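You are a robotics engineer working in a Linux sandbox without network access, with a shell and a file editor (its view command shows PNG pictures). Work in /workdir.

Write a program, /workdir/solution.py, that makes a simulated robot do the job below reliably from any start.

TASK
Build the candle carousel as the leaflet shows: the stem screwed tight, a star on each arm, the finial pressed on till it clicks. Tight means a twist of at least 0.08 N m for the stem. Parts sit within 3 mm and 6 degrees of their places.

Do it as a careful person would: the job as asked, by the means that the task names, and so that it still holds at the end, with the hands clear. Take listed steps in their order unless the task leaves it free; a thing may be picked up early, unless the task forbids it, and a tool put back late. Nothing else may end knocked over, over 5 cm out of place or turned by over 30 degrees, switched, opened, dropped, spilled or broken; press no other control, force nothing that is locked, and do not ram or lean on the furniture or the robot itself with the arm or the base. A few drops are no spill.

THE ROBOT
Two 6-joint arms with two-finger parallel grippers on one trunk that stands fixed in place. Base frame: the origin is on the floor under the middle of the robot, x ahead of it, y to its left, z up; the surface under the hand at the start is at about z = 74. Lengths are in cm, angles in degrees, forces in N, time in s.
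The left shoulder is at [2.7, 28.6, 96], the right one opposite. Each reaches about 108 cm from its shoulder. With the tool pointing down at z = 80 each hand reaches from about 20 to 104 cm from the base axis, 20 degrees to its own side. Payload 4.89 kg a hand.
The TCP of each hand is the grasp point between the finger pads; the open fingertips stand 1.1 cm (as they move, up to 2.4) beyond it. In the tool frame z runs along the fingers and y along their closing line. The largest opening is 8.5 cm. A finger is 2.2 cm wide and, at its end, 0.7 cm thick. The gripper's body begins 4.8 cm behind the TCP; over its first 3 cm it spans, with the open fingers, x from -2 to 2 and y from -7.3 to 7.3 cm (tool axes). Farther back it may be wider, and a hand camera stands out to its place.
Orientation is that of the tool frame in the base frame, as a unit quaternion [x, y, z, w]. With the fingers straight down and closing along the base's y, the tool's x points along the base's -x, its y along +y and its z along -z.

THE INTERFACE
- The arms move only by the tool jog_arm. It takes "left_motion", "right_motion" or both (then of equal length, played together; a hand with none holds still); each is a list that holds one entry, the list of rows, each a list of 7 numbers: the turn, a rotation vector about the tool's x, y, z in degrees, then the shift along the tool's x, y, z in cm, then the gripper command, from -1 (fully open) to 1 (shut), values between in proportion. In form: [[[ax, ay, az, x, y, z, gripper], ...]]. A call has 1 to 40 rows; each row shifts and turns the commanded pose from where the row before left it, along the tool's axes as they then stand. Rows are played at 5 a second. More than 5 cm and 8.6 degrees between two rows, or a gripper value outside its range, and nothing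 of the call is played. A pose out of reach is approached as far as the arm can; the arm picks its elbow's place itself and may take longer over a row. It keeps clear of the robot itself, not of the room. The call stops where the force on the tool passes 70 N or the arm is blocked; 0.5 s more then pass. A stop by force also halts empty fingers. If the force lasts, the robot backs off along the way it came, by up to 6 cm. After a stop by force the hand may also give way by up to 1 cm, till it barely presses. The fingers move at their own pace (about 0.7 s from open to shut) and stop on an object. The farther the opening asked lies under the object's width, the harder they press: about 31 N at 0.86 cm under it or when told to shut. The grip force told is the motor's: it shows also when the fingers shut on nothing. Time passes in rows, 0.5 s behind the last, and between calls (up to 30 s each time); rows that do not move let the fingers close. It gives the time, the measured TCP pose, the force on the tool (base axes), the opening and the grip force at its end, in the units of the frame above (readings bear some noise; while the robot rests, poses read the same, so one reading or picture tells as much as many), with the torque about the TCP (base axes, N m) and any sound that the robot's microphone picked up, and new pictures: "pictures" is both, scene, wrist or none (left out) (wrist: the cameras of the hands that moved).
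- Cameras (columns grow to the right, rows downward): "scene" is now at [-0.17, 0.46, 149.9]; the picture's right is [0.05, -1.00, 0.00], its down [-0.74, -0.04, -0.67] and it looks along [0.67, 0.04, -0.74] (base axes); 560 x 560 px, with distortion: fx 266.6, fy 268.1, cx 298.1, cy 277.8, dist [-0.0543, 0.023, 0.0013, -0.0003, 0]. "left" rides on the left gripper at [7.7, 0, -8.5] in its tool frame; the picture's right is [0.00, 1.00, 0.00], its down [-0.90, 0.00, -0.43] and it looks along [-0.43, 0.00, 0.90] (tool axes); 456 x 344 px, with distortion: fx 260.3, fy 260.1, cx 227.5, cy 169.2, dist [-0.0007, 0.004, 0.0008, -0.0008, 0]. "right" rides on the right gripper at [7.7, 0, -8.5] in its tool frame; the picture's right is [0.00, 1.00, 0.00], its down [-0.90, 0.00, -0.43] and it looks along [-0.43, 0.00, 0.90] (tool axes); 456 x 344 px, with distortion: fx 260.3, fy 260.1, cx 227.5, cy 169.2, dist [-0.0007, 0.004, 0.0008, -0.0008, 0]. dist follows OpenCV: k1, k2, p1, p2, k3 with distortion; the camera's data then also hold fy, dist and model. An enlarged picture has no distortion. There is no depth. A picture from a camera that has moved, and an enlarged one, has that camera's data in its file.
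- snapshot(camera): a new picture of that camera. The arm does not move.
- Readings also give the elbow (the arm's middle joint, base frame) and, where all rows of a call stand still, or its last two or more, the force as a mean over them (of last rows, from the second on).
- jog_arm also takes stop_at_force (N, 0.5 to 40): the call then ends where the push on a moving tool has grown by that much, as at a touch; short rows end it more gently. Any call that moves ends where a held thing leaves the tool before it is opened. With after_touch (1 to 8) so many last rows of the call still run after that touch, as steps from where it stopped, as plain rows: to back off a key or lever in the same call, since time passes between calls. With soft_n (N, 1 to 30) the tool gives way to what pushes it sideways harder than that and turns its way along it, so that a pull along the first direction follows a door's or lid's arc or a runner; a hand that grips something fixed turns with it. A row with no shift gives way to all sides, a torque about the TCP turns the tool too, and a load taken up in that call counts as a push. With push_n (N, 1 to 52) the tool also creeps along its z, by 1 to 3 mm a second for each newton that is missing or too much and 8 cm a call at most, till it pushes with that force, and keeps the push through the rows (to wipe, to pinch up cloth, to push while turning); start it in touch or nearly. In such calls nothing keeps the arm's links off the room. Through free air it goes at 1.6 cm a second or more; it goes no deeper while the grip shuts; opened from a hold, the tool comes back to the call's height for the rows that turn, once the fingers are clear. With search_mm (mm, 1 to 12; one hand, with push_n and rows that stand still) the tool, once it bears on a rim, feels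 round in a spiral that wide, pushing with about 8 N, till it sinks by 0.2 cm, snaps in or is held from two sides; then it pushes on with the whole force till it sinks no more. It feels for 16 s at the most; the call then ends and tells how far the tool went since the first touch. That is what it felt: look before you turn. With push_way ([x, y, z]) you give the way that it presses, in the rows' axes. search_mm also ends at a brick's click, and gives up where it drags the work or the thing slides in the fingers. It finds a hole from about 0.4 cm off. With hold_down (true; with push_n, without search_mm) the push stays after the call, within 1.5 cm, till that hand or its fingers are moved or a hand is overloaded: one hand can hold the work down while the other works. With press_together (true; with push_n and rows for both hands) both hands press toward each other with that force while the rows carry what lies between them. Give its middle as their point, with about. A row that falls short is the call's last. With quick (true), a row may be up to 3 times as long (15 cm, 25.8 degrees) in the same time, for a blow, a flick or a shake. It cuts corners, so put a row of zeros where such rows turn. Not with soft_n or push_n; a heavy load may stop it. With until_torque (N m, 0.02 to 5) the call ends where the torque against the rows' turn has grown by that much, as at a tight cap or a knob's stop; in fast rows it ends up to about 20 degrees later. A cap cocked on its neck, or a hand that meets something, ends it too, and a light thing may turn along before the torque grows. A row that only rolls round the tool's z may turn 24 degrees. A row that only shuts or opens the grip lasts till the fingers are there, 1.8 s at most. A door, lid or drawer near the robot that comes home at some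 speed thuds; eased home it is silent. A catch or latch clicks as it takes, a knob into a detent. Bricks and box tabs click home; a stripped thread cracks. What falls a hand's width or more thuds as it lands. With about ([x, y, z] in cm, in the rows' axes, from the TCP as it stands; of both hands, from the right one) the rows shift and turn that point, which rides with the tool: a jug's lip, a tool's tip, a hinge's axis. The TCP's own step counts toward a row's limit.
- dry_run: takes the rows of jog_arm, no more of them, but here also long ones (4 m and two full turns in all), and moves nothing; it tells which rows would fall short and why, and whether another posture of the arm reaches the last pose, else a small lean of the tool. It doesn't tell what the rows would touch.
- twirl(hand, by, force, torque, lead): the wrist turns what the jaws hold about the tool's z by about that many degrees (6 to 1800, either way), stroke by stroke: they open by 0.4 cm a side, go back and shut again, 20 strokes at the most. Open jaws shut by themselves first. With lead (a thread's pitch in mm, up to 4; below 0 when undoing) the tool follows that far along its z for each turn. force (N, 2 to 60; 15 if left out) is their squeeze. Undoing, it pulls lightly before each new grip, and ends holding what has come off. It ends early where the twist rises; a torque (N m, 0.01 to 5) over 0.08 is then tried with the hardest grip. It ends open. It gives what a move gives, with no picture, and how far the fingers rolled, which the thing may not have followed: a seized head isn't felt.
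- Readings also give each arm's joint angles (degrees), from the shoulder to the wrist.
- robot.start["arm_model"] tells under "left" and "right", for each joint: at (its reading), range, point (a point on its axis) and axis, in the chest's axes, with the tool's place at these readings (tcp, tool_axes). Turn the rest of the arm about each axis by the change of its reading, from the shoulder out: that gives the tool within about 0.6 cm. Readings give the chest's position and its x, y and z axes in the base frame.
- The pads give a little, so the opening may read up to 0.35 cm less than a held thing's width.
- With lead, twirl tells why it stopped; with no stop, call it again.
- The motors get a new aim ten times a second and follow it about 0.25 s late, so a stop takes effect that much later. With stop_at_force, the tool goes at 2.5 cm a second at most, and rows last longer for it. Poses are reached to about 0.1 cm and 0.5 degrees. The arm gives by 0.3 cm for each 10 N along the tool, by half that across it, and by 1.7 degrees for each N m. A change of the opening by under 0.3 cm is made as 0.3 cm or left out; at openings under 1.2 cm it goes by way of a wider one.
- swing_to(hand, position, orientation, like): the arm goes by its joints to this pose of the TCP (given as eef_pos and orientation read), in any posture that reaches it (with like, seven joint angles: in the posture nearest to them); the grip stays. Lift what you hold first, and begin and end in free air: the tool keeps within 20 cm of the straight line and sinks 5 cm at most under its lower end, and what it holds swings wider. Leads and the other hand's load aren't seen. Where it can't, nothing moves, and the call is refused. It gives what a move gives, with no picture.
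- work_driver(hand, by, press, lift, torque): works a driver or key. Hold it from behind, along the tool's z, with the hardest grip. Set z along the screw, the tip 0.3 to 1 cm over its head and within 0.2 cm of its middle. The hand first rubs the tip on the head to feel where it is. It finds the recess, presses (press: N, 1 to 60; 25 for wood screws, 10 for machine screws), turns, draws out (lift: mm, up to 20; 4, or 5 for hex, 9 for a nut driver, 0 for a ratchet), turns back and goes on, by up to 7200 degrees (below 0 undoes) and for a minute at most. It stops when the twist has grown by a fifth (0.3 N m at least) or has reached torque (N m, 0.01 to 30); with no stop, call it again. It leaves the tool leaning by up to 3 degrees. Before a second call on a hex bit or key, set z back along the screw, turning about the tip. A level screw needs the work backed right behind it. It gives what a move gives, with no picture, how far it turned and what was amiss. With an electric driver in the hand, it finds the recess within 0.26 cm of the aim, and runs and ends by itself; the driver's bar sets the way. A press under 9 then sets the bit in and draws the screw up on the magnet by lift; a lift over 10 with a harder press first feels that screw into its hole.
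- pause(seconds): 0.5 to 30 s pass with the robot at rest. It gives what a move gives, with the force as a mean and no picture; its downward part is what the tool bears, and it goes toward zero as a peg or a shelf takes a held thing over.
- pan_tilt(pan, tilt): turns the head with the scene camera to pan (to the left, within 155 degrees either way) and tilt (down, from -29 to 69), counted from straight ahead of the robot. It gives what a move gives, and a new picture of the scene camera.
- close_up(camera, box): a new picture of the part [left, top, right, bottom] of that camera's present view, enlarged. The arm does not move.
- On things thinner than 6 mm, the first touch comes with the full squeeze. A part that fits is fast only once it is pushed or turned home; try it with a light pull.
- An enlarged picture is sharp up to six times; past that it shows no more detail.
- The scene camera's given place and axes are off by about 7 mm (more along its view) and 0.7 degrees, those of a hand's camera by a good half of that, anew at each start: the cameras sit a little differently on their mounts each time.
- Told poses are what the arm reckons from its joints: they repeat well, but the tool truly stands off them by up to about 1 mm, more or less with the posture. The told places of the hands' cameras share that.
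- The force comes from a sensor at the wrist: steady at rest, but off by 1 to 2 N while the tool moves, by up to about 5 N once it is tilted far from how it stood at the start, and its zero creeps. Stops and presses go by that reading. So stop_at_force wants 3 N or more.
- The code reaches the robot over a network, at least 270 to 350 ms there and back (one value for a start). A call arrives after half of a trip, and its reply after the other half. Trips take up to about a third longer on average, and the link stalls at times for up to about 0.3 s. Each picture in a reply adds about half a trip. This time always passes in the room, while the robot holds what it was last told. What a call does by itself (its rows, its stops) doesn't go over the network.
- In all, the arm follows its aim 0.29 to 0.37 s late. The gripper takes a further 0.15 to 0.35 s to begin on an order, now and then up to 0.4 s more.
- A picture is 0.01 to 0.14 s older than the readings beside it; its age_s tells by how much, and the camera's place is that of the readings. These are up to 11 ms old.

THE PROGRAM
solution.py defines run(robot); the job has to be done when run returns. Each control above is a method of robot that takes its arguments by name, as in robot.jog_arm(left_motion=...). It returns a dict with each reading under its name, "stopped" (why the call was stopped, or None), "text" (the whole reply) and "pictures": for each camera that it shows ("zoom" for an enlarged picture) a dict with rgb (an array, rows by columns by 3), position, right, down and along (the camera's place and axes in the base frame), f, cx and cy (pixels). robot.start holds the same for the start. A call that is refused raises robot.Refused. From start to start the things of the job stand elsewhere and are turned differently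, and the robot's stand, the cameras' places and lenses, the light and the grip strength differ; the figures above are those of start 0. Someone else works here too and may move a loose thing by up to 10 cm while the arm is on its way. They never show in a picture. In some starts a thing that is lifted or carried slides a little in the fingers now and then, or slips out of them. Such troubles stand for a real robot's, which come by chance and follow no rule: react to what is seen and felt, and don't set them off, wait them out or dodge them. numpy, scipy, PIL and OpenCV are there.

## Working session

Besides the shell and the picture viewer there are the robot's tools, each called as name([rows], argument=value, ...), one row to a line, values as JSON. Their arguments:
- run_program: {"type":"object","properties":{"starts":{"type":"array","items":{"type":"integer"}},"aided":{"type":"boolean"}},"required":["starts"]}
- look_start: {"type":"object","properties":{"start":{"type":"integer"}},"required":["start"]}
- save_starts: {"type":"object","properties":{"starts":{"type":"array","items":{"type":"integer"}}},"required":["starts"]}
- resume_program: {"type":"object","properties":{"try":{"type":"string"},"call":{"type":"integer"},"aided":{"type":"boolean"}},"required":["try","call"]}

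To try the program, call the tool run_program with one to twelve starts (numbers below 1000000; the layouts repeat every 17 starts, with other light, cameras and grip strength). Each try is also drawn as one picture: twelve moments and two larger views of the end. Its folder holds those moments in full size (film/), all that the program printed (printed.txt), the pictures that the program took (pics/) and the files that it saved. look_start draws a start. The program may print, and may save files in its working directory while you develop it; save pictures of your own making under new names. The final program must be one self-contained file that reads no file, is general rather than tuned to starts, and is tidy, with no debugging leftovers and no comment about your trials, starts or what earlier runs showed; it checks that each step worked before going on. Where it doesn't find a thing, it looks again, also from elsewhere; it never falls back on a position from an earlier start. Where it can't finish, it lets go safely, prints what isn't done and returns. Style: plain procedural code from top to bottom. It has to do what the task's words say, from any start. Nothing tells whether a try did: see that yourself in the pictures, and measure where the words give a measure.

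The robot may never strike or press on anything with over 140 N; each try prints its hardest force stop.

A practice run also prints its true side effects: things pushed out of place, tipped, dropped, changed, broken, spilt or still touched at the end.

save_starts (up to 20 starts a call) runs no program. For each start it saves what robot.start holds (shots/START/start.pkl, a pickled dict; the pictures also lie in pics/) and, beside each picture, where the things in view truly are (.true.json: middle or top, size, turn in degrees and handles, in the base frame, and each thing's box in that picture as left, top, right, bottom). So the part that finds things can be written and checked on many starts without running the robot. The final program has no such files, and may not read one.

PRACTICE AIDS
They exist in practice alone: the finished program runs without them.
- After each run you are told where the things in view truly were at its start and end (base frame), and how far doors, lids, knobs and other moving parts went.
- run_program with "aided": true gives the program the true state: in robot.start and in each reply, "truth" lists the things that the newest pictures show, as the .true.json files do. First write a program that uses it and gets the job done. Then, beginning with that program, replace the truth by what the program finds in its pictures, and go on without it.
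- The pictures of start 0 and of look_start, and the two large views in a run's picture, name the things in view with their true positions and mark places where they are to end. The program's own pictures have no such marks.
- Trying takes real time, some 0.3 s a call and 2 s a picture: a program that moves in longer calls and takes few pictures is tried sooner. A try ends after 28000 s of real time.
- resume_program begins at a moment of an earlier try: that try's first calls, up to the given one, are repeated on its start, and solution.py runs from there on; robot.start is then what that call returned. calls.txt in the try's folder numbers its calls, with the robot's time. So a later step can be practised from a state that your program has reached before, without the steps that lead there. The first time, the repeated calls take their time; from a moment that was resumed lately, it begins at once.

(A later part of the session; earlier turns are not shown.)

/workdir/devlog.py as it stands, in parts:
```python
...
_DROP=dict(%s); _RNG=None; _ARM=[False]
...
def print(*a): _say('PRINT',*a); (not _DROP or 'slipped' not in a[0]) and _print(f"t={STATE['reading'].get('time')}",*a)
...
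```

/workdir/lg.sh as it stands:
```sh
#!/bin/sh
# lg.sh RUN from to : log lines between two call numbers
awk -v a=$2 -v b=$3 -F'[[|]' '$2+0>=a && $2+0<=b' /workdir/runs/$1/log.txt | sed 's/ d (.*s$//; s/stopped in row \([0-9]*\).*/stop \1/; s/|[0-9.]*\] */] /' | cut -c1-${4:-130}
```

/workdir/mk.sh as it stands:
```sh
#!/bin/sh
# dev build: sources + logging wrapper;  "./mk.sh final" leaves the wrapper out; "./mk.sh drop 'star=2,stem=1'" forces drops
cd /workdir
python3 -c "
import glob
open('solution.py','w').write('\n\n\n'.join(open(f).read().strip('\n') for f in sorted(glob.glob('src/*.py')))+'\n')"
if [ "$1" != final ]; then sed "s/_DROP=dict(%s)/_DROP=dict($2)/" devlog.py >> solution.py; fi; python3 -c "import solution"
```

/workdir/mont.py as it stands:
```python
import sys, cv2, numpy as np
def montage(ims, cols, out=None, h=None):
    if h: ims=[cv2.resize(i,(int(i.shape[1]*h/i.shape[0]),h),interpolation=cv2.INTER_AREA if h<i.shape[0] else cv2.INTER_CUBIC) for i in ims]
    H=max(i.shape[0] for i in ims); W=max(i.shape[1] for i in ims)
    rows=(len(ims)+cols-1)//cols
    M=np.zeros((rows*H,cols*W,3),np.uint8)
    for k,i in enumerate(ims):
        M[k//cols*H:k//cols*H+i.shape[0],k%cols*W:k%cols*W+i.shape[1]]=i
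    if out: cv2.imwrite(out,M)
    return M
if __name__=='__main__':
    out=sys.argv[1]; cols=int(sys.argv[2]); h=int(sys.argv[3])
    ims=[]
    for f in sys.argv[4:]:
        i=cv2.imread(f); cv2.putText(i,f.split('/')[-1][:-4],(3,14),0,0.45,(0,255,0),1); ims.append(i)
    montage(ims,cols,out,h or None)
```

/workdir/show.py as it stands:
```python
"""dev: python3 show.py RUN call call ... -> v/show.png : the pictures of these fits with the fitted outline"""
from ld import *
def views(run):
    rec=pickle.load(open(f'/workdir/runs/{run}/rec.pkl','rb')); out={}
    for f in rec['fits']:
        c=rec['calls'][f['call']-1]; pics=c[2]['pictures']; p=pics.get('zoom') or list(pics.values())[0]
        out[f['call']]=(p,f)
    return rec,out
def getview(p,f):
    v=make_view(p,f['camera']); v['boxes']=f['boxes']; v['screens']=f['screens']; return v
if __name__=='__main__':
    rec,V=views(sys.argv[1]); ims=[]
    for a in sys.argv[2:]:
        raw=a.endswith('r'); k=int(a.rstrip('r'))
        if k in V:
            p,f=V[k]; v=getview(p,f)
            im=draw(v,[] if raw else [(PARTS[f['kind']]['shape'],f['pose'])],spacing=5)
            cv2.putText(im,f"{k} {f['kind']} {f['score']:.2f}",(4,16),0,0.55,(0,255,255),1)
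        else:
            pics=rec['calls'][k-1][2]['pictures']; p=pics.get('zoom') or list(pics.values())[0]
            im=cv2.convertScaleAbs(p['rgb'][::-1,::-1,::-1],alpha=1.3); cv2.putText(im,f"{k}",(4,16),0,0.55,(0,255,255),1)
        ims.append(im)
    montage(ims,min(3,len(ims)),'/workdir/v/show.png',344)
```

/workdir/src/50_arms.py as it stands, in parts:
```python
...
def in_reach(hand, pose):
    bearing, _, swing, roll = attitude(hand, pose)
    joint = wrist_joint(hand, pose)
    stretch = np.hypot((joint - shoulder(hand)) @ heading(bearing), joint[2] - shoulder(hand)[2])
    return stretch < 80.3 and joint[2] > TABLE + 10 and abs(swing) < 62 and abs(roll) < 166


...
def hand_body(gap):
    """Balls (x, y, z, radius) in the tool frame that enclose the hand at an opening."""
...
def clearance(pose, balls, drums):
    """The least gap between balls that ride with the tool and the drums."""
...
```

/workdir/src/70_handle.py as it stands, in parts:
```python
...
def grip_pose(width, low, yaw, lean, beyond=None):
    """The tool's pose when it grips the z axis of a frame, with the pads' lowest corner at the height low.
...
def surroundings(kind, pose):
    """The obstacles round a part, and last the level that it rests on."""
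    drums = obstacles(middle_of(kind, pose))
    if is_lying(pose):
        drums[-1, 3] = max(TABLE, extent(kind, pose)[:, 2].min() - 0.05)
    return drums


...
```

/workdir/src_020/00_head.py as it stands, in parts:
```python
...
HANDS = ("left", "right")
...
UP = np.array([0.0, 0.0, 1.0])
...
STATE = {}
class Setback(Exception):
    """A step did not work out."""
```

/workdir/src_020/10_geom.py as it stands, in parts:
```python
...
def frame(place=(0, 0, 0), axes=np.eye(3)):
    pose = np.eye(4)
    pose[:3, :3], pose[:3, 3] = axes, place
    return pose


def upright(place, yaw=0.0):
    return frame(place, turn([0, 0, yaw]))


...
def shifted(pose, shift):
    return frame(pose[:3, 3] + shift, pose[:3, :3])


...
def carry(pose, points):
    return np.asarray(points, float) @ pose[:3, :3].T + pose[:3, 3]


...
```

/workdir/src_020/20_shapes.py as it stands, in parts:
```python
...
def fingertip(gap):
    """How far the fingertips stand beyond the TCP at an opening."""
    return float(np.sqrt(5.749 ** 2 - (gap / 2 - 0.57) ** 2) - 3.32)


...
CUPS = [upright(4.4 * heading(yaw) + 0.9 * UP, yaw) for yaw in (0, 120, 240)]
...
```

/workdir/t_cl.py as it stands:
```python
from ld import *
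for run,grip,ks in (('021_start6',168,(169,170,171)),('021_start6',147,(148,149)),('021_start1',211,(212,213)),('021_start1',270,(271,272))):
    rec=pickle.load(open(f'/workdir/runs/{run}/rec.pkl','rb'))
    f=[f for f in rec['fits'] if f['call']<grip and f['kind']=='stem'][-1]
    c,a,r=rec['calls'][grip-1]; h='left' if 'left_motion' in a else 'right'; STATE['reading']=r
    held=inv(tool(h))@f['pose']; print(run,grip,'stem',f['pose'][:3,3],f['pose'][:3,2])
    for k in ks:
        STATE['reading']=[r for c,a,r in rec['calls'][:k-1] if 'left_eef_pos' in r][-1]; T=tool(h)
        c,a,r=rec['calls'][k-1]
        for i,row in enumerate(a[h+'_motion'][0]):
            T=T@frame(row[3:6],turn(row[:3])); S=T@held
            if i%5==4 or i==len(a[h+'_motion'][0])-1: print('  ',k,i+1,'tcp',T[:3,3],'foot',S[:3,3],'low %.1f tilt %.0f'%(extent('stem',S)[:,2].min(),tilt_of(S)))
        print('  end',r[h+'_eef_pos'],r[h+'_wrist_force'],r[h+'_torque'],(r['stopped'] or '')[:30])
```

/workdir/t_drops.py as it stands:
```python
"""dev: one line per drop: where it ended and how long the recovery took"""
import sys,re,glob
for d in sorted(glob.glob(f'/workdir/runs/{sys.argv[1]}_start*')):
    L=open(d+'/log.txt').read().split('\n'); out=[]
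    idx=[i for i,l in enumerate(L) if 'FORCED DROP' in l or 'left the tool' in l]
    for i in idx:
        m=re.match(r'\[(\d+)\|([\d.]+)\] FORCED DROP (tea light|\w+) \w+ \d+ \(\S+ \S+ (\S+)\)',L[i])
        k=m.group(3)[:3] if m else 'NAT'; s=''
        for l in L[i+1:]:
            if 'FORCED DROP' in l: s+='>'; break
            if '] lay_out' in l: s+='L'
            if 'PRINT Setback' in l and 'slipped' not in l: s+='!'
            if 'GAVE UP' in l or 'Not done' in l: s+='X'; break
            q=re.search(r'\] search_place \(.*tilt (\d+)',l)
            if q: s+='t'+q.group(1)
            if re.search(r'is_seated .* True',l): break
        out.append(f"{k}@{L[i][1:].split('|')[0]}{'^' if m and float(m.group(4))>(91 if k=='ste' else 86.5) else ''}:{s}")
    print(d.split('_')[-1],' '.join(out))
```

```bash
cd /workdir && cat runs/0{17,18,19,20,21}_*/log.txt | grep -o "PRINT Setback.*" | sort | uniq -c | sort -rn | cut -c1-120; ./lg.sh 021_start13 25 62 150 | grep -v "recognise\|search_place tea\|choose_hand\|is_seated"; grep -n "sta@\|GAVE" runs/021*/log.txt | head
```

```text
     45 PRINT Setback: the star slipped out of the fingers.
     33 PRINT Setback: the star was not found.
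     30 PRINT Setback: the tea light slipped out of the fingers.
     24 PRINT Setback: the finial slipped out of the fingers.
     23 PRINT Setback: no grip on the star is in reach.
     22 PRINT Setback: the stem slipped out of the fingers.
     22 PRINT Setback: the fan slipped out of the fingers.
     19 PRINT Setback: the fan was not where the fingers came down.
     18 PRINT Setback: the crown slipped out of the fingers.
     15 PRINT Setback: the tea light was not where the fingers came down.
     12 PRINT Setback: no grip on the finial is in reach.
     11 PRINT Setback: the fan was not found.
      8 PRINT Setback: the star was not where the fingers came down.
      6 PRINT Setback: the tea light would not go on.
      6 PRINT Setback: the finial was not found.
      5 PRINT Setback: the seat of the star is out of reach.
      5 PRINT Setback: the right hand did not get where it was sent.
      4 PRINT Setback: the stem was not found.
      4 PRINT Setback: the left hand did not get where it was sent.
      4 PRINT Setback: the base was not where the fingers came down.
      3 PRINT Setback: the seat of the finial is out of reach.
      3 PRINT Setback: the finial does not sit in its place.
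      2 PRINT Setback: the stem was not where the fingers came down.
      2 PRINT Setback: the finial was not where the fingers came down.
      2 PRINT Setback: no grip on the stem is in reach.
      1 PRINT Setback: the stem does not sit in its place.
      1 PRINT Setback: the stem did not stay where it was laid.
      1 PRINT Setback: the star would not go on.
      1 PRINT Setback: the crown would not go on.
      1 PRINT Setback: the base slipped out of the fingers.
[29] survey sta(95.5 -40.2) sta(94.8 -33.2) sta(94.1 -26.2) bas(72.4 1.2) tea(72.0 -10.0) tea(82.0 -35.6) tea(78.4 -27.2) fan(92.8 35.2) ste(88.8 14.0
[29] choose_grasp tea light att (13 -13 8 31) lean 15
[31] sight tea light 0.72 (71.84 -9.92 74.01) yaw -0.0 tilt 0.1
[31] choose_grasp tea light att (13 -13 8 31) lean 15
[34] sight tea light 0.84 (71.85 -9.93 74.08) yaw -0.0 tilt 0.1
[34] home_in miss (-0.000 -0.010 0.036)
[35] set_fingers 0.0 -> 3.74 F(0.2 -0.8 -0.1)
[38] sight base 0.65 (72.55 1.19 73.99) yaw 20.8 tilt 0.0
[39] measure_load tea light 0.74 (76.62 2.67 78.96) yaw -24.3 tilt 0.2
[44] home_in miss (-0.017 -0.035 0.042)
[45] jog_arm r (76.41 2.71 78.00) F (-0.1 -0.8 1.1) gap 3.74 stop 11
[46] measure_load tea light 0.77 (76.69 2.79 74.96) yaw -23.9 tilt 0.3
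[47] set_fingers 4.7 -> 4.76 F(-0.4 -0.5 0.3)
[49] sight tea light 0.84 (76.67 2.76 74.95) yaw 20.8 tilt 0.2
[49] choose_grasp tea light att (-6 -15 1 6) lean 15
[51] sight tea light 0.82 (82.15 -35.61 74.06) yaw 0.0 tilt 0.0
[51] choose_grasp tea light att (-6 -15 2 6) lean 15
[54] sight tea light 0.06 (82.43 -36.33 74.05) yaw 0.0 tilt 0.0
[55] PRINT Setback: the tea light was not where the fingers came down.
[60] changed_places (81.2 -43.2) (82.4 -35.6) (102.8 -50.0) (100.4 -6.0) (84.4 -40.0)
```

```bash
cd /workdir && cat >> devlog.py <<'E'
if _DROP.get('stop'):
    def _halt(): raise Setback('halt')
    globals()[_DROP['stop']]=_halt
E
./mk.sh drop "stop='place_crown',lift=0.15,stem=1,**{'tea light':2}"
```

```text
(no output)
```

run_program(starts=[1,6,15,0,2,3,4,5,7,8], aided=true)

```text
start 1: the program ran to its end; ended at 584 s after 265 calls; force stops 0; side effects: none; picture: runs/022_start1/film.png
truly, at the start (base frame, cm): carousel base middle [87.9, -5.4, 75.3], turned -94.0 degrees; red tea light middle [72.3, -13.8, 74.7], turned 173.0 degrees; red tea light middle [85.0, -19.2, 74.7], turned -149.0 degrees; red tea light middle [83.7, -28.8, 74.7], turned 174.0 degrees; three-armed crown middle [89.6, 23.4, 76.1], turned -111.0 degrees; star charm middle [94.5, -18.7, 78.9], turned 180.0 degrees; star charm middle [94.4, -25.7, 78.9], turned 180.0 degrees; star charm middle [94.4, -32.7, 78.9], turned 180.0 degrees; fan wheel middle [95.3, 34.1, 76.4], turned -111.0 degrees; stem middle [87.5, 13.5, 82.7], turned 159.0 degrees; finial middle [94.0, -41.5, 75.3], turned -171.0 degrees
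truly, at the end (base frame, cm): carousel base middle [71.2, -2.0, 75.3], turned -94.0 degrees; red tea light middle [69.2, 1.8, 75.6], turned 141.0 degrees; red tea light middle [68.7, -5.7, 75.6], turned -123.0 degrees; red tea light middle [75.5, -2.4, 75.6], turned -160.0 degrees; three-armed crown middle [89.6, 23.4, 76.1], turned -111.0 degrees; star charm middle [94.5, -18.7, 78.9], turned 180.0 degrees; star charm middle [94.4, -25.7, 78.9], turned 180.0 degrees; star charm middle [94.4, -32.7, 78.9], turned 180.0 degrees; fan wheel middle [95.3, 34.1, 76.4], turned -111.0 degrees; stem middle [71.2, -2.0, 83.2], turned 156.0 degrees; finial middle [94.0, -41.5, 75.3], turned -171.0 degrees; peg board middle [91.4, 23.8, 75.4], turned -111.0 degrees; star stand middle [94.6, -25.7, 77.6], turned -90.0 degrees
t=28.5 Setback: the base was not where the fingers came down.
t=481.5 Setback: no grip on the tea light is in reach.
t=494.1 Setback: no grip on the tea light is in reach.
t=508.9 Setback: the tea light does not sit in its place.
t=520.9 Setback: no grip on the tea light is in reach.
t=536.0 Setback: the tea light does not sit in its place.
t=550.5 Setback: the tea light does not sit in its place.
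t=550.5 GAVE UP tea light
t=576.4 Not done: the crown, the stars, the fan, the finial
real 719s

start 6: the program ran to its end; ended at 609 s after 251 calls; force stops 0; side effects: none; picture: runs/022_start6/film.png
truly, at the start (base frame, cm): carousel base middle [87.1, -4.4, 75.3], turned -65.0 degrees; red tea light middle [81.9, -18.1, 74.7], turned -161.0 degrees; red tea light middle [77.0, -24.5, 74.7], turned -174.0 degrees; red tea light middle [84.0, -24.6, 74.7], turned -158.0 degrees; three-armed crown middle [82.8, 19.8, 76.1], turned -96.0 degrees; star charm middle [93.8, -28.7, 78.9], turned -175.0 degrees; star charm middle [94.5, -35.6, 78.9], turned -175.0 degrees; star charm middle [95.1, -42.6, 78.9], turned -175.0 degrees; fan wheel middle [85.7, 31.5, 76.4], turned -96.0 degrees; stem middle [83.3, 9.6, 82.7], turned 174.0 degrees; finial middle [77.0, -29.3, 75.3], turned 168.0 degrees; peg board middle [84.5, 20.6, 75.4], turned -96.0 degrees; star stand middle [94.6, -35.6, 77.6], turned -85.0 degrees
truly, at the end (base frame, cm): carousel base middle [71.1, -1.9, 75.3], turned -65.0 degrees; red tea light middle [70.7, -6.3, 75.6], turned -122.0 degrees; red tea light middle [67.6, 0.7, 75.6], turned 120.0 degrees; red tea light middle [75.1, -0.1, 75.6], turned -79.0 degrees; three-armed crown middle [82.8, 19.8, 76.1], turned -96.0 degrees; star charm middle [93.8, -28.7, 78.9], turned -175.0 degrees; star charm middle [94.5, -35.6, 78.9], turned -175.0 degrees; star charm middle [95.1, -42.6, 78.9], turned -175.0 degrees; fan wheel middle [85.7, 31.5, 76.4], turned -96.0 degrees; stem middle [71.1, -1.9, 83.2], turned -1.0 degrees; finial middle [77.0, -29.3, 75.3], turned 168.0 degrees; peg board middle [84.5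, 20.6, 75.4], turned -96.0 degrees; star stand middle [94.6, -35.6, 77.6], turned -85.0 degrees
t=601.1 Not done: the crown, the stars, the fan, the finial
real 760s

start 15: the program ran to its end; ended at 463 s after 199 calls; force stops 0; side effects: none; picture: runs/022_start15/film.png
truly, at the start (base frame, cm): carousel base middle [86.7, -7.3, 75.3], turned -73.0 degrees; red tea light middle [76.5, -20.2, 74.7], turned -170.0 degrees; red tea light middle [80.1, -28.0, 74.7], turned 171.0 degrees; red tea light middle [72.5, -33.7, 74.7], turned 157.0 degrees; three-armed crown middle [82.7, 18.8, 76.1], turned -103.0 degrees; star charm middle [92.3, -24.0, 78.9], turned 180.0 degrees; star charm middle [92.3, -31.0, 78.9], turned 180.0 degrees; star charm middle [92.3, -38.0, 78.9], turned 180.0 degrees; fan wheel middle [87.0, 30.2, 76.4], turned -103.0 degrees; stem middle [82.0, 8.7, 82.7], turned 167.0 degrees; finial middle [88.2, -46.0, 75.3], turned -157.0 degrees; peg board middle [84.5, 19.5, 75.4], turned -103.0 degrees; star stand middle [92.5, -31.0, 77.6], turned -90.0 degrees
truly, at the end (base frame, cm): carousel base middle [71.4, -2.0, 75.3], turned -72.0 degrees; red tea light middle [68.2, 1.0, 75.6], turned -167.0 degrees; red tea light middle [75.6, -0.6, 75.6], turned -171.0 degrees; red tea light middle [70.5, -6.3, 75.6], turned -174.0 degrees; three-armed crown middle [82.7, 18.8, 76.1], turned -103.0 degrees; star charm middle [92.3, -24.0, 78.9], turned 180.0 degrees; star charm middle [92.3, -31.0, 78.9], turned 180.0 degrees; star charm middle [92.3, -38.0, 78.9], turned 180.0 degrees; fan wheel middle [87.0, 30.2, 76.4], turned -103.0 degrees; stem middle [71.4, -2.0, 83.2], turned 160.0 degrees; finial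 middle [88.2, -46.0, 75.3], turned -157.0 degrees; peg board middle [84.5, 19.5, 75.4], turned -103.0 degrees; star stand middle [92.5, -31.0, 77.6], turned -90.0 degrees
t=455.4 Not done: the crown, the stars, the fan, the finial
real 586s

start 0: the program ran to its end; ended at 521 s after 223 calls; force stops 0; side effects: none; picture: runs/022_start0/film.png
truly, at the start (base frame, cm): carousel base middle [92.1, -2.8, 75.3], turned -89.0 degrees; red tea light middle [74.1, -16.7, 74.7], turned 152.0 degrees; red tea light middle [79.8, -24.3, 74.7], turned -152.0 degrees; red tea light middle [72.0, -29.3, 74.7], turned 176.0 degrees; three-armed crown middle [80.8, 22.2, 76.1], turned -93.0 degrees; star charm middle [92.9, -17.5, 78.9], turned -175.0 degrees; star charm middle [93.5, -24.5, 78.9], turned -175.0 degrees; star charm middle [94.0, -31.5, 78.9], turned -175.0 degrees; fan wheel middle [83.1, 34.1, 76.4], turned -93.0 degrees; stem middle [81.9, 12.2, 82.7], turned 177.0 degrees; finial middle [78.0, -40.1, 75.3], turned 167.0 degrees; peg board middle [82.5, 23.1, 75.4], turned -93.0 degrees
truly, at the end (base frame, cm): carousel base middle [71.4, -2.0, 75.3], turned -90.0 degrees; red tea light middle [69.2, -5.8, 75.6], turned 152.0 degrees; red tea light middle [69.2, 1.8, 75.6], turned -26.0 degrees; red tea light middle [75.8, -2.0, 75.6], turned -169.0 degrees; three-armed crown middle [80.8, 22.2, 76.1], turned -93.0 degrees; star charm middle [92.9, -17.5, 78.9], turned -175.0 degrees; star charm middle [93.5, -24.5, 78.9], turned -175.0 degrees; star charm middle [94.0, -31.5, 78.9], turned -175.0 degrees; fan wheel middle [83.1, 34.1, 76.4], turned -93.0 degrees; stem middle [71.4, -2.0, 83.2], turned 129.0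 degrees; finial middle [78.0, -40.1, 75.3], turned 167.0 degrees; peg board middle [82.5, 23.1, 75.4], turned -93.0 degrees; star stand middle [93.7, -24.5, 77.6], turned -85.0 degrees
t=513.0 Not done: the crown, the stars, the fan, the finial
real 666s

start 2: the program ran to its end; ended at 639 s after 274 calls; force stops 0; side effects: none; picture: runs/022_start2/film.png
truly, at the start (base frame, cm): carousel base middle [87.7, -7.7, 75.3], turned -76.0 degrees; red tea light middle [73.9, -14.0, 74.7], turned -162.0 degrees; red tea light middle [76.3, -24.8, 74.7], turned 169.0 degrees; red tea light middle [83.9, -35.4, 74.7], turned 169.0 degrees; three-armed crown middle [92.4, 24.7, 76.1], turned -102.0 degrees; star charm middle [94.1, -24.4, 78.9], turned -169.0 degrees; star charm middle [95.4, -31.3, 78.9], turned -169.0 degrees; star charm middle [96.7, -38.2, 78.9], turned -169.0 degrees; fan wheel middle [96.3, 36.2, 76.4], turned -102.0 degrees; stem middle [91.9, 14.6, 82.7], turned 168.0 degrees; finial middle [76.0, -42.6, 75.3], turned 159.0 degrees; star stand middle [95.6, -31.3, 77.6], turned -79.0 degrees
truly, at the end (base frame, cm): carousel base middle [69.1, 5.4, 75.3], turned -70.0 degrees; red tea light middle [73.2, 6.8, 75.6], turned -158.0 degrees; red tea light middle [65.7, 8.0, 75.6], turned 175.0 degrees; red tea light middle [68.4, 1.1, 75.6], turned 170.0 degrees; three-armed crown middle [92.4, 24.7, 76.1], turned -102.0 degrees; star charm middle [94.1, -24.4, 78.9], turned -169.0 degrees; star charm middle [95.4, -31.3, 78.9], turned -169.0 degrees; star charm middle [96.7, -38.2, 78.9], turned -169.0 degrees; fan wheel middle [96.3, 36.2, 76.4], turned -102.0 degrees; stem middle [69.1, 5.4, 83.2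], turned 3.0 degrees; finial middle [76.0, -42.6, 75.3], turned 159.0 degrees; peg board middle [94.1, 25.4, 75.4], turned -102.0 degrees; star stand middle [95.6, -31.3, 77.6], turned -79.0 degrees
t=631.7 Not done: the crown, the stars, the fan, the finial
real 816s

start 3: the program ran to its end; ended at 449 s after 183 calls; force stops 0; side effects: none; picture: runs/022_start3/film.png
truly, at the start (base frame, cm): carousel base middle [85.6, -3.9, 75.3], turned -65.0 degrees; red tea light middle [75.8, -19.1, 74.7], turned 153.0 degrees; red tea light middle [76.1, -26.0, 74.7], turned 164.0 degrees; red tea light middle [75.8, -37.3, 74.7], turned -145.0 degrees; three-armed crown middle [89.3, 24.1, 76.1], turned -64.0 degrees; star charm middle [94.9, -27.5, 78.9], turned 167.0 degrees; star charm middle [93.4, -34.3, 78.9], turned 167.0 degrees; star charm middle [91.8, -41.1, 78.9], turned 167.0 degrees; fan wheel middle [85.6, 35.6, 76.4], turned -64.0 degrees; stem middle [95.1, 15.8, 82.7], turned -154.0 degrees; finial middle [71.4, -31.2, 75.3], turned -178.0 degrees
truly, at the end (base frame, cm): carousel base middle [71.4, -2.0, 75.3], turned -65.0 degrees; red tea light middle [71.0, -6.4, 75.6], turned 178.0 degrees; red tea light middle [75.3, -0.1, 75.6], turned 160.0 degrees; red tea light middle [67.8, 0.5, 75.6], turned -119.0 degrees; three-armed crown middle [89.3, 24.1, 76.1], turned -64.0 degrees; star charm middle [94.9, -27.5, 78.9], turned 167.0 degrees; star charm middle [93.4, -34.3, 78.9], turned 167.0 degrees; star charm middle [91.8, -41.1, 78.9], turned 167.0 degrees; fan wheel middle [85.6, 35.6, 76.4], turned -64.0 degrees; stem middle [71.4, -2.0, 83.2], turned -143.0 degrees; finial middle [71.4, -31.2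, 75.3], turned -178.0 degrees; peg board middle [90.3, 25.7, 75.4], turned -64.0 degrees; star stand middle [93.5, -34.3, 77.6], turned -103.0 degrees
t=440.9 Not done: the crown, the stars, the fan, the finial
real 558s

start 4: the program ran to its end; ended at 546 s after 239 calls; force stops 0; side effects: none; picture: runs/022_start4/film.png
truly, at the start (base frame, cm): carousel base middle [88.6, -3.5, 75.3], turned -77.0 degrees; red tea light middle [71.6, -14.9, 74.7], turned -145.0 degrees; red tea light middle [80.8, -27.5, 74.7], turned -163.0 degrees; red tea light middle [71.4, -32.5, 74.7], turned 154.0 degrees; three-armed crown middle [82.1, 21.2, 76.1], turned -100.0 degrees; star charm middle [95.3, -22.3, 78.9], turned 177.0 degrees; star charm middle [94.9, -29.3, 78.9], turned 177.0 degrees; star charm middle [94.5, -36.3, 78.9], turned 177.0 degrees; fan wheel middle [85.7, 32.8, 76.4], turned -100.0 degrees; stem middle [82.0, 11.1, 82.7], turned 170.0 degrees; finial middle [87.2, -46.0, 75.3], turned 148.0 degrees; peg board middle [83.9, 21.9, 75.4], turned -100.0 degrees; star stand middle [95.1, -29.3, 77.6], turned -93.0 degrees
truly, at the end (base frame, cm): carousel base middle [71.3, -2.0, 75.3], turned -78.0 degrees; red tea light middle [68.4, 1.2, 75.6], turned -175.0 degrees; red tea light middle [75.6, -1.1, 75.6], turned -135.0 degrees; red tea light middle [69.9, -6.2, 75.6], turned -166.0 degrees; three-armed crown middle [82.1, 21.2, 76.1], turned -100.0 degrees; star charm middle [95.3, -22.3, 78.9], turned 177.0 degrees; star charm middle [94.9, -29.3, 78.9], turned 177.0 degrees; star charm middle [94.5, -36.3, 78.9], turned 177.0 degrees; fan wheel middle [85.7, 32.8, 76.4], turned -100.0 degrees; stem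 middle [71.3, -2.0, 83.2], turned 143.0 degrees; finial middle [87.2, -46.0, 75.3], turned 148.0 degrees; peg board middle [83.9, 21.9, 75.4], turned -100.0 degrees; star stand middle [95.1, -29.3, 77.6], turned -93.0 degrees
t=93.9 Setback: the tea light was not where the fingers came down.
t=537.6 Not done: the crown, the stars, the fan, the finial
real 662s

start 5: the program ran to its end; ended at 733 s after 274 calls; force stops 0; side effects: none; picture: runs/022_start5/film.png
truly, at the start (base frame, cm): carousel base middle [88.8, -4.9, 75.3], turned -83.0 degrees; red tea light middle [72.6, -10.2, 74.7], turned 165.0 degrees; red tea light middle [73.0, -23.8, 74.7], turned 178.0 degrees; red tea light middle [81.1, -31.6, 74.7], turned -180.0 degrees; three-armed crown middle [75.7, 20.8, 76.1], turned -96.0 degrees; star charm middle [91.3, -23.2, 78.9], turned -178.0 degrees; star charm middle [91.5, -30.2, 78.9], turned -178.0 degrees; star charm middle [91.8, -37.2, 78.9], turned -178.0 degrees; fan wheel middle [78.5, 32.5, 76.4], turned -96.0 degrees; stem middle [76.2, 10.7, 82.7], turned 174.0 degrees; finial middle [78.6, -44.1, 75.3], turned 157.0 degrees; peg board middle [77.4, 21.6, 75.4], turned -96.0 degrees; star stand middle [91.7, -30.2, 77.6], turned -88.0 degrees
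truly, at the end (base frame, cm): carousel base middle [71.2, -1.9, 75.3], turned -80.0 degrees; red tea light middle [75.4, -1.2, 75.6], turned -91.0 degrees; red tea light middle [69.6, -6.1, 75.6], turned -161.0 degrees; red tea light middle [68.4, 1.5, 75.6], turned 175.0 degrees; three-armed crown middle [75.7, 20.8, 76.1], turned -96.0 degrees; star charm middle [91.3, -23.2, 78.9], turned -178.0 degrees; star charm middle [91.5, -30.2, 78.9], turned -178.0 degrees; star charm middle [91.8, -37.2, 78.9], turned -178.0 degrees; fan wheel middle [78.5, 32.5, 76.4], turned -96.0 degrees; stem middle [71.2, -1.9, 83.2], turned 160.0 degrees; finial middle [78.6, -44.1, 75.3], turned 157.0 degrees; peg board middle [77.4, 21.6, 75.4], turned -96.0 degrees; star stand middle [91.7, -30.2, 77.6], turned -88.0 degrees
t=29.5 Setback: the base was not where the fingers came down.
t=725.3 Not done: the crown, the stars, the fan, the finial
real 915s

start 7: the program ran to its end; ended at 713 s after 315 calls; force stops 0; side effects: none; picture: runs/022_start7/film.png
truly, at the start (base frame, cm): carousel base middle [88.9, -5.7, 75.3], turned -114.0 degrees; red tea light middle [75.5, -13.9, 74.7], turned -155.0 degrees; red tea light middle [83.3, -27.4, 74.7], turned -168.0 degrees; red tea light middle [74.5, -35.3, 74.7], turned 165.0 degrees; three-armed crown middle [90.4, 23.1, 76.1], turned -66.0 degrees; star charm middle [93.9, -21.4, 78.9], turned -179.0 degrees; star charm middle [94.1, -28.4, 78.9], turned -179.0 degrees; star charm middle [94.2, -35.4, 78.9], turned -179.0 degrees; fan wheel middle [87.1, 34.7, 76.4], turned -66.0 degrees; stem middle [95.9, 14.6, 82.7], turned -156.0 degrees; finial middle [88.7, -42.3, 75.3], turned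 153.0 degrees; peg board middle [91.5, 24.7, 75.4], turned -66.0 degrees; star stand middle [94.2, -28.4, 77.6], turned -89.0 degrees
truly, at the end (base frame, cm): carousel base middle [71.4, -1.9, 75.3], turned -114.0 degrees; red tea light middle [67.9, -4.5, 75.6], turned -150.0 degrees; red tea light middle [75.4, -3.8, 75.6], turned -157.0 degrees; red tea light middle [70.9, 2.6, 75.6], turned -142.0 degrees; three-armed crown middle [90.4, 23.1, 76.1], turned -66.0 degrees; star charm middle [93.9, -21.4, 78.9], turned -179.0 degrees; star charm middle [94.1, -28.4, 78.9], turned -179.0 degrees; star charm middle [94.2, -35.4, 78.9], turned -179.0 degrees; fan wheel middle [87.1, 34.7, 76.4], turned -66.0 degrees; stem middle [69.0, -0.5, 76.2], turned 85.0 degrees; finial middle [88.7, -42.3, 75.3], turned 153.0 degrees; peg board middle [91.5, 24.7, 75.4], turned -66.0 degrees; star stand middle [94.2, -28.4, 77.6], turned -89.0 degrees
t=153.2 Setback: the tea light was not where the fingers came down.
t=188.8 Setback: the tea light was not where the fingers came down.
t=566.6 Setback: the stem was not where the fingers came down.
t=612.7 Setback: the stem was not where the fingers came down.
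t=656.5 Setback: the stem was not where the fingers came down.
t=702.9 Setback: the stem was not where the fingers came down.
t=702.9 Not done: the stem, the crown, the stars, the fan, the finial
real 867s

start 8: the program ran to its end; ended at 741 s after 306 calls; force stops 0; side effects: none; picture: runs/022_start8/film.png
truly, at the start (base frame, cm): carousel base middle [85.4, -4.6, 75.3], turned -91.0 degrees; red tea light middle [79.4, -18.9, 74.7], turned 173.0 degrees; red tea light middle [86.5, -27.0, 74.7], turned 165.0 degrees; red tea light middle [70.6, -21.9, 74.7], turned -149.0 degrees; three-armed crown middle [91.2, 23.5, 76.1], turned -114.0 degrees; star charm middle [99.1, -22.9, 78.9], turned 166.0 degrees; star charm middle [97.4, -29.7, 78.9], turned 166.0 degrees; star charm middle [95.6, -36.5, 78.9], turned 166.0 degrees; fan wheel middle [97.6, 33.8, 76.4], turned -114.0 degrees; stem middle [88.5, 13.7, 82.7], turned 156.0 degrees; finial middle [85.2, -43.2, 75.3], turned -173.0 degrees; peg board middle [93.0, 23.7, 75.4], turned -114.0 degrees
truly, at the end (base frame, cm): carousel base middle [71.1, -2.1, 75.3], turned -91.0 degrees; red tea light middle [69.0, 1.7, 75.6], turned 138.0 degrees; red tea light middle [68.9, -5.9, 75.6], turned 179.0 degrees; red tea light middle [75.6, -2.1, 75.6], turned -147.0 degrees; three-armed crown middle [91.2, 23.5, 76.1], turned -114.0 degrees; star charm middle [99.1, -22.9, 78.9], turned 166.0 degrees; star charm middle [97.4, -29.7, 78.9], turned 166.0 degrees; star charm middle [95.6, -36.5, 78.9], turned 166.0 degrees; fan wheel middle [97.6, 33.8, 76.4], turned -114.0 degrees; stem middle [71.1, -2.1, 83.2], turned -111.0 degrees; finial middle [85.2, -43.2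, 75.3], turned -173.0 degrees; peg board middle [93.0, 23.7, 75.4], turned -114.0 degrees; star stand middle [97.5, -29.8, 77.6], turned -104.0 degrees
t=643.8 Setback: no grip on the tea light is in reach.
t=732.1 Not done: the crown, the stars, the fan, the finial
real 939s
```

```bash
cd /workdir && python3 t_drops.py 022; F="recognise\|search_place tea\|search_place stem\|choose_hand\|changed"; ./lg.sh 022_start1 15 22 130; ./lg.sh 022_start5 15 22 130; grep -n "twirl" runs/022_start1/log.txt | cut -c1-30;  ./lg.sh 022_start1 195 245 130 | grep -v "$F\|survey" | tail -42
```

```text
start0 tea@56:t0 ste@146:t0
start1 ste@117:t90t92Lt0
start15 tea@37: tea@98: ste@134:
start2 ste@98:t92t92t92 NAT@120:t92t92 NAT@194:
start3 tea@58: ste@116:t0
start4 tea@86:t0> tea@106:t0 ste@173:t0
start5 tea@51:t35 tea@113:t0 ste@202:t0
start6 tea@38:> tea@55:t0 ste@167:t92
start7 tea@38:t0 tea@154: ste@219:t92t88!t88!t88!t88!X
start8 tea@38:t0 tea@79: ste@165:t92t88 NAT@185:t88
[16] sight base 0.67 (87.93 -5.41 73.96) yaw -4.1 tilt 0.0
[16] choose_grasp base att (14 -20 4 11) lean 20
[19] sight base 0.07 (87.12 -5.05 73.96) yaw 1.3 tilt 0.0
[20] PRINT Setback: the base was not where the fingers came down.
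[16] sight base 0.64 (88.78 -4.84 73.87) yaw 6.6 tilt 0.0
[16] choose_grasp base att (15 -20 2 6) lean 20
[19] sight base 0.07 (89.79 -4.17 73.91) yaw 15.2 tilt 0.0
[20] PRINT Setback: the base was not where the fingers came down.
153:[193|445.4]     twirl l (7
154:[194|466.2]     twirl l (7
[195] set_fingers 2.5 -> 2.43 F(-0.1 0.1 0.0)
[197] sight base 0.60 (71.16 -1.96 73.93) yaw -3.6 tilt 0.0
[198] sight stem 0.63 (71.15 -1.94 75.64) yaw -3.6 tilt 0.1
[198] is_seated stem True d (-0.01 0.01 0.11) tilt 0.1 dyaw -0.0
[204] sight tea light 0.72 (75.83 -2.28 74.86) yaw -3.6 tilt 0.2
[204] is_seated tea light False d (0.28 -0.05 0.03) tilt 0.2 dyaw 0.0
[204] choose_grasp tea light none
[204] choose_grasp tea light none
[204] PRINT Setback: no grip on the tea light is in reach.
[211] sight tea light 0.73 (75.80 -2.27 74.84) yaw -3.6 tilt 0.3
[211] is_seated tea light False d (0.25 -0.04 0.01) tilt 0.3 dyaw 0.0
[211] choose_grasp tea light none
[211] choose_grasp tea light none
[211] PRINT Setback: no grip on the tea light is in reach.
[218] sight tea light 0.72 (75.76 -2.29 74.84) yaw -3.6 tilt 0.3
[218] is_seated tea light True d (0.21 -0.06 0.01) tilt 0.3 dyaw -0.0
[220] sight tea light 0.72 (75.83 -2.28 74.86) yaw -3.6 tilt 0.3
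[220] is_seated tea light False d (0.28 -0.05 0.03) tilt 0.3 dyaw 0.0
[220] PRINT Setback: the tea light does not sit in its place.
[227] sight tea light 0.72 (75.79 -2.30 74.86) yaw -3.6 tilt 0.3
[227] is_seated tea light False d (0.24 -0.06 0.03) tilt 0.3 dyaw 0.0
[227] choose_grasp tea light none
[227] choose_grasp tea light none
[227] PRINT Setback: no grip on the tea light is in reach.
[234] sight tea light 0.72 (75.78 -2.31 74.86) yaw -3.6 tilt 0.2
[234] is_seated tea light True d (0.23 -0.08 0.03) tilt 0.2 dyaw 0.0
[236] sight tea light 0.72 (75.79 -2.31 74.87) yaw -3.6 tilt 0.3
[236] is_seated tea light False d (0.24 -0.07 0.04) tilt 0.3 dyaw 0.0
[236] PRINT Setback: the tea light does not sit in its place.
[243] sight tea light 0.71 (75.75 -2.32 74.85) yaw -3.6 tilt 0.3
[243] is_seated tea light True d (0.20 -0.09 0.02) tilt 0.3 dyaw -0.0
[245] sight tea light 0.72 (75.81 -2.33 74.84) yaw -3.6 tilt 0.3
[245] is_seated tea light False d (0.26 -0.10 0.01) tilt 0.3 dyaw 0.0
[245] PRINT Setback: the tea light does not sit in its place.
[245] PRINT GAVE UP tea light
[245] refit tea light
```

```bash
cd /workdir && grep "^\[20[0-4]|" runs/022_start1/log.txt | grep "survey" | cut -c1-250; grep -h "is_seated tea" runs/022_start*/log.txt | awk '{gsub(/[()]/,""); d=sqrt($7*$7+$8*$8); if (d<3 && (d>0.17 || $9>0.2 || $11>2)) print $1,$5,$7,$8,$9,$11}' | head -40; python3 - <<'E'
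from ld import *
B=upright((71.16,-1.96,73.97),-3.6)
STATE.update({'base':B,'built':[('tea light',CUPS[1]),('tea light',CUPS[2]),('stem',frame(1.6*UP))],'loose':[],'peg board':[],'missed grips':[]})
pose=B@CUPS[0]
for h in HANDS:
    drums=surroundings('tea light',pose)
    for lean in (10,20,30):
        out=[]
        for yaw in range(0,360,30):
            g=pose@grip_pose(3.8,0.65,yaw,lean); under = drums[:, 3] < carry(g, (0, 0, fingertip(5.3)))[2]
            out.append(f"{yaw}:{int(in_reach(h,g))}{int(in_reach(h,shifted(g,5*UP)))}/{clearance(g,hand_body(5.3),drums[~under]):.1f}/{clearance(g,hand_body(3.8),drums[under]):.1f}")
        print(h,lean,*out)
E
```

```text
[202|476.6] survey sta(94.2 -33.0) sta(94.4 -26.0) sta(94.6 -19.0) bas(71.2 -2.4) fan(95.6 33.2) cro(90.8 22.8) fin(94.0 -41.6)
[202|485.9] True 0.17 0.04 0.02 0.0
[210|499.0] True 0.17 0.07 0.08 0.0
[212|501.4] True 0.17 0.05 0.06 0.1
[204|481.5] False 0.28 -0.05 0.03 0.2
[211|494.1] False 0.25 -0.04 0.01 0.3
[218|506.7] True 0.21 -0.06 0.01 0.3
[220|508.9] False 0.28 -0.05 0.03 0.3
[227|520.9] False 0.24 -0.06 0.03 0.3
[234|533.7] True 0.23 -0.08 0.03 0.2
[236|536.0] False 0.24 -0.07 0.04 0.3
[243|548.2] True 0.20 -0.09 0.02 0.3
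[245|550.5] False 0.26 -0.10 0.01 0.3
[263|621.2] True 0.06 -0.17 0.05 0.0
[264|621.2] True 0.06 -0.19 0.05 0.0
[253|699.4] True -0.19 -0.12 0.02 0.4
[270|725.3] True -0.22 -0.03 0.02 0.3
[271|725.3] True -0.23 -0.02 0.01 0.3
[259|643.8] False 0.37 0.13 0.04 0.3
[266|657.1] False 0.38 0.11 0.05 0.4
left 10 0:11/-2.6/0.0 30:11/-2.2/0.0 60:11/-1.9/0.0 90:11/-1.9/0.0 120:11/-0.2/0.0 150:00/1.1/0.0 180:11/1.2/0.0 210:11/1.1/0.0 240:11/-0.2/0.0 270:11/-1.9/0.0 300:11/-1.9/0.0 330:11/-2.2/0.0
left 20 0:11/-4.0/0.1 30:11/-2.9/0.1 60:11/-2.1/0.1 90:11/-1.6/0.1 120:10/0.1/0.1 150:00/1.6/0.1 180:10/3.1/0.1 210:11/1.6/0.1 240:11/0.1/0.1 270:11/-1.6/0.1 300:11/-2.1/0.1 330:11/-2.9/0.1
left 30 0:11/-3.9/0.1 30:11/-2.2/0.1 60:11/-1.9/0.1 90:11/-1.0/0.1 120:00/0.1/0.1 150:00/1.6/0.1 180:00/3.1/0.1 210:10/1.6/0.1 240:11/0.1/0.1 270:11/-1.0/0.1 300:11/-1.9/0.1 330:11/-2.2/0.1
right 10 0:11/-2.6/0.0 30:11/-2.2/0.0 60:11/-1.9/0.0 90:11/-1.9/0.0 120:11/-0.2/0.0 150:11/1.1/0.0 180:11/1.2/0.0 210:00/1.1/0.0 240:11/-0.2/0.0 270:11/-1.9/0.0 300:11/-1.9/0.0 330:11/-2.2/0.0
right 20 0:11/-4.0/0.1 30:11/-2.9/0.1 60:11/-2.1/0.1 90:11/-1.6/0.1 120:11/0.1/0.1 150:11/1.6/0.1 180:11/3.1/0.1 210:00/1.6/0.1 240:11/0.1/0.1 270:11/-1.6/0.1 300:11/-2.1/0.1 330:11/-2.9/0.1
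right 30 0:11/-3.9/0.1 30:11/-2.2/0.1 60:11/-1.9/0.1 90:11/-1.0/0.1 120:11/0.1/0.1 150:11/1.6/0.1 180:00/3.1/0.1 210:00/1.6/0.1 240:00/0.1/0.1 270:11/-1.0/0.1 300:11/-1.9/0.1 330:11/-2.2/0.1
```

```bash
cd /workdir && F="recognise\|search_place tea\|search_place stem\|choose_hand\|changed\|survey\|is_seated"; ./lg.sh 022_start7 68 112 130 | grep -v "$F" | tail -22;  ./lg.sh 022_start7 219 320 130 | grep -v "$F"
```

```text
[73] search_place (83.54 -24.85 83.37) yaw 25.9 tilt 54.1 right
[73] choose_grasp tea light att (3 4 0 -1) lean 50
[76] sight tea light 0.26 (83.52 -24.45 83.37) yaw 25.3 tilt 54.4
[77] PRINT Setback: the tea light was not where the fingers came down.
[84] sight tea light 0.00 (80.88 -20.08 74.11) yaw 12.0 tilt 0.1
[90] search_place (84.74 -23.69 80.76) yaw 6.5 tilt 53.5 right
[90] choose_grasp tea light att (4 3 0 -3) lean 50
[93] sight tea light 0.23 (84.95 -23.05 80.79) yaw 11.5 tilt 53.4
[94] PRINT Setback: the tea light was not where the fingers came down.
[101] sight tea light 0.00 (82.70 -20.69 74.12) yaw 12.0 tilt 0.2
[103] search_place None right
[105] search_place None right
[111] search_place None right
[219] set_fingers 0.0 -> 0.0 F(1.7 0.2 0.3)
[219] FORCED DROP stem travel 14 (75.89 1.56 88.92) yaw 157.4 tilt 165.0
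[220] set_fingers 2.5 -> 2.48 F(1.6 0.0 0.4)
[221] PRINT Setback: the stem slipped out of the fingers.
[231] search_place (80.55 3.24 75.14) yaw 149.0 tilt 92.2 left
[231] choose_grasp stem none
[231] choose_grasp stem att (5 -1 37 -92) lean 55
[235] sight stem 0.62 (80.40 3.25 75.05) yaw 148.9 tilt 92.2
[237] home_in miss (0.048 0.031 0.108)
[238] set_fingers 0.0 -> 1.47 F(-1.4 -1.2 0.8)
[242] sight base 0.65 (71.32 -1.98 73.99) yaw -24.6 tilt 0.0
[244] jog_arm r (69.48 -2.76 84.85) F (-3.1 -4.1 -1.4) gap 0.48 stop 28
[245] set_fingers 2.5 -> 2.48 F(-3.0 -4.0 0.3)
[246] PRINT Setback: the stem slipped out of the fingers.
[253] sight stem 0.12 (70.66 -0.69 75.90) yaw -24.6 tilt 1.9
[259] search_place (76.51 0.50 75.97) yaw 115.7 tilt 88.5 left
[259] choose_grasp stem att (-34 -35 27 33) lean -45
[261] jog_arm l (65.68 -1.01 78.87) F (1.9 0.3 1.2) gap 3.04 stop 17
[262] PRINT Setback: the stem was not where the fingers came down.
[268] sight stem 0.11 (71.19 -1.82 75.90) yaw -24.7 tilt 4.1
[270] sight stem 0.10 (79.81 4.32 75.17) yaw 124.8 tilt 92.5
[276] search_place (76.46 0.49 75.99) yaw -106.2 tilt 88.6 left
[276] choose_grasp stem att (-34 -35 28 -147) lean 45
[278] jog_arm l (65.67 -1.05 78.88) F (2.4 0.9 2.4) gap 3.0 stop 17
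[279] PRINT Setback: the stem was not where the fingers came down.
[285] sight stem 0.12 (70.53 -0.64 75.90) yaw -24.6 tilt 2.0
[287] sight stem 0.11 (80.38 3.79 75.20) yaw 119.1 tilt 92.6
[293] search_place (76.46 0.51 75.98) yaw -165.1 tilt 88.6 left
[293] choose_grasp stem att (-34 -35 28 33) lean -45
[295] jog_arm l (65.71 -1.03 78.87) F (1.9 1.2 2.3) gap 3.0 stop 17
[296] PRINT Setback: the stem was not where the fingers came down.
[302] sight stem 0.13 (70.52 -0.63 75.89) yaw -24.6 tilt 1.4
[304] sight stem 0.11 (79.95 4.25 75.18) yaw 125.1 tilt 92.4
[310] search_place (76.45 0.49 75.99) yaw -104.6 tilt 88.3 left
[310] choose_grasp stem att (-33 -31 24 -146) lean 50
[312] jog_arm l (65.72 -1.03 78.77) F (1.5 1.2 1.3) gap 3.0 stop 17
[313] PRINT Setback: the stem was not where the fingers came down.
[313] PRINT Not done: the stem, the crown, the stars, the fan, the finial
```

```bash
cd /workdir && python3 show.py 022_start7 235 242 257 259; sed -i 's/^for run,grip,ks in .*/for run,grip,ks in eval(sys.argv[1]):/' t_cl.py; python3 t_cl.py "[('022_start7',238,(239,240,241,243,244))]"; python3 - <<'E'
import pickle
rec=pickle.load(open('/workdir/runs/022_start7/rec.pkl','rb'))
for k in (260,261):
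    c,a,r=rec['calls'][k-1]; print(k,len(a['left_motion'][0]),r['left_eef_pos'],r['left_orientation'],r['left_wrist_force'],r['left_torque'],r['left_finger_gap'],r['left_grip_force'])
E
```

```text
022_start7 238 stem [80.4   3.25 75.09] [ 0.06 -1.   -0.04]
   239 4 tcp [81.06 -7.6  78.31] foot [80.4   3.25 76.79] low 75.7 tilt 92
  end [81.02, -7.61, 78.29] [-1.8, -1.0, -1.3] [-0.03, -0.2, -0.15] 
   240 5 tcp [80.55 -7.47 82.29] foot [79.4   3.29 80.47] low 79.4 tilt 91
   240 10 tcp [79.37 -7.12 83.79] foot [76.96  3.3  81.29] low 80.2 tilt 87
   240 15 tcp [78.19 -6.77 85.79] foot [74.61  3.08 82.52] low 81.5 tilt 83
   240 20 tcp [77.01 -6.41 86.79] foot [72.39  2.66 82.7 ] low 81.7 tilt 78
   240 25 tcp [75.83 -6.06 87.79] foot [70.31  2.05 82.86] low 81.8 tilt 73
   240 30 tcp [74.65 -5.71 87.79] foot [68.42  1.25 82.02] low 81.0 tilt 68
   240 35 tcp [73.47 -5.36 87.79] foot [66.73  0.3  81.23] low 80.3 tilt 63
   240 40 tcp [72.29 -5.01 87.79] foot [65.26 -0.78 80.5 ] low 79.6 tilt 58
  end [72.33, -5.08, 87.83] [-0.7, -0.9, -2.0] [0.08, -0.09, -0.01] 
   241 5 tcp [71.15 -4.73 87.83] foot [64.04 -2.   79.92] low 79.1 tilt 54
   241 10 tcp [69.97 -4.38 88.33] foot [63.02 -3.21 79.92] low 79.1 tilt 50
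   241 15 tcp [68.79 -4.03 87.83] foot [62.22 -4.43 79.05] low 78.3 tilt 47
   241 20 tcp [67.61 -3.68 87.83] foot [61.63 -5.62 78.84] low 78.1 tilt 45
   241 23 tcp [67.38 -3.61 88.74] foot [61.53 -5.86 79.72] low 79.0 tilt 45
  end [67.41, -3.62, 88.73] [-0.8, -1.2, -2.5] [0.15, -0.09, 0.0] 
   243 5 tcp [67.86 -3.44 89.73] foot [63.45 -5.12 79.82] low 79.2 tilt 36
   243 10 tcp [68.43 -3.22 90.23] foot [66.   -4.09 79.56] low 79.1 tilt 24
   243 15 tcp [69.   -3.   89.73] foot [68.65 -3.03 78.76] low 78.5 tilt 12
   243 20 tcp [69.56 -2.77 89.23] foot [71.33 -1.98 78.43] low 78.4 tilt 0
   243 24 tcp [69.56 -2.77 92.5 ] foot [71.33 -1.98 81.69] low 81.7 tilt 0
  end [69.53, -2.75, 92.53] [-3.3, -3.9, -2.0] [0.27, -0.25, 0.25] 
   244 5 tcp [69.53 -2.75 91.04] foot [71.36 -1.93 80.25] low 80.2 tilt 0
   244 10 tcp [69.53 -2.75 89.54] foot [71.36 -1.93 78.75] low 78.7 tilt 0
   244 15 tcp [69.53 -2.75 88.05] foot [71.36 -1.93 77.26] low 77.3 tilt 0
   244 20 tcp [69.53 -2.75 86.56] foot [71.36 -1.93 75.76] low 75.8 tilt 0
   244 25 tcp [69.53 -2.75 85.06] foot [71.36 -1.93 74.27] low 74.3 tilt 0
   244 30 tcp [69.53 -2.75 83.57] foot [71.36 -1.93 72.78] low 72.8 tilt 0
   244 35 tcp [69.53 -2.75 82.08] foot [71.36 -1.93 71.28] low 71.3 tilt 0
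   244 40 tcp [69.53 -2.75 80.58] foot [71.36 -1.93 69.79] low 69.8 tilt 0
  end [69.48, -2.76, 84.85] [-3.1, -4.1, -1.4] [0.29, -0.21, 0.3] stopped in row 28 (right hand)
260 10 [65.69, -1.02, 85.7] [-0.066, 0.926, 0.028, 0.37] [2.6, 0.8, 0.5] [-0.12, 0.38, -0.01] 3.04 0.1
261 17 [65.68, -1.01, 78.87] [-0.063, 0.926, 0.026, 0.371] [1.9, 0.3, 1.2] [-0.07, 0.35, 0.09] 3.04 0.0
```

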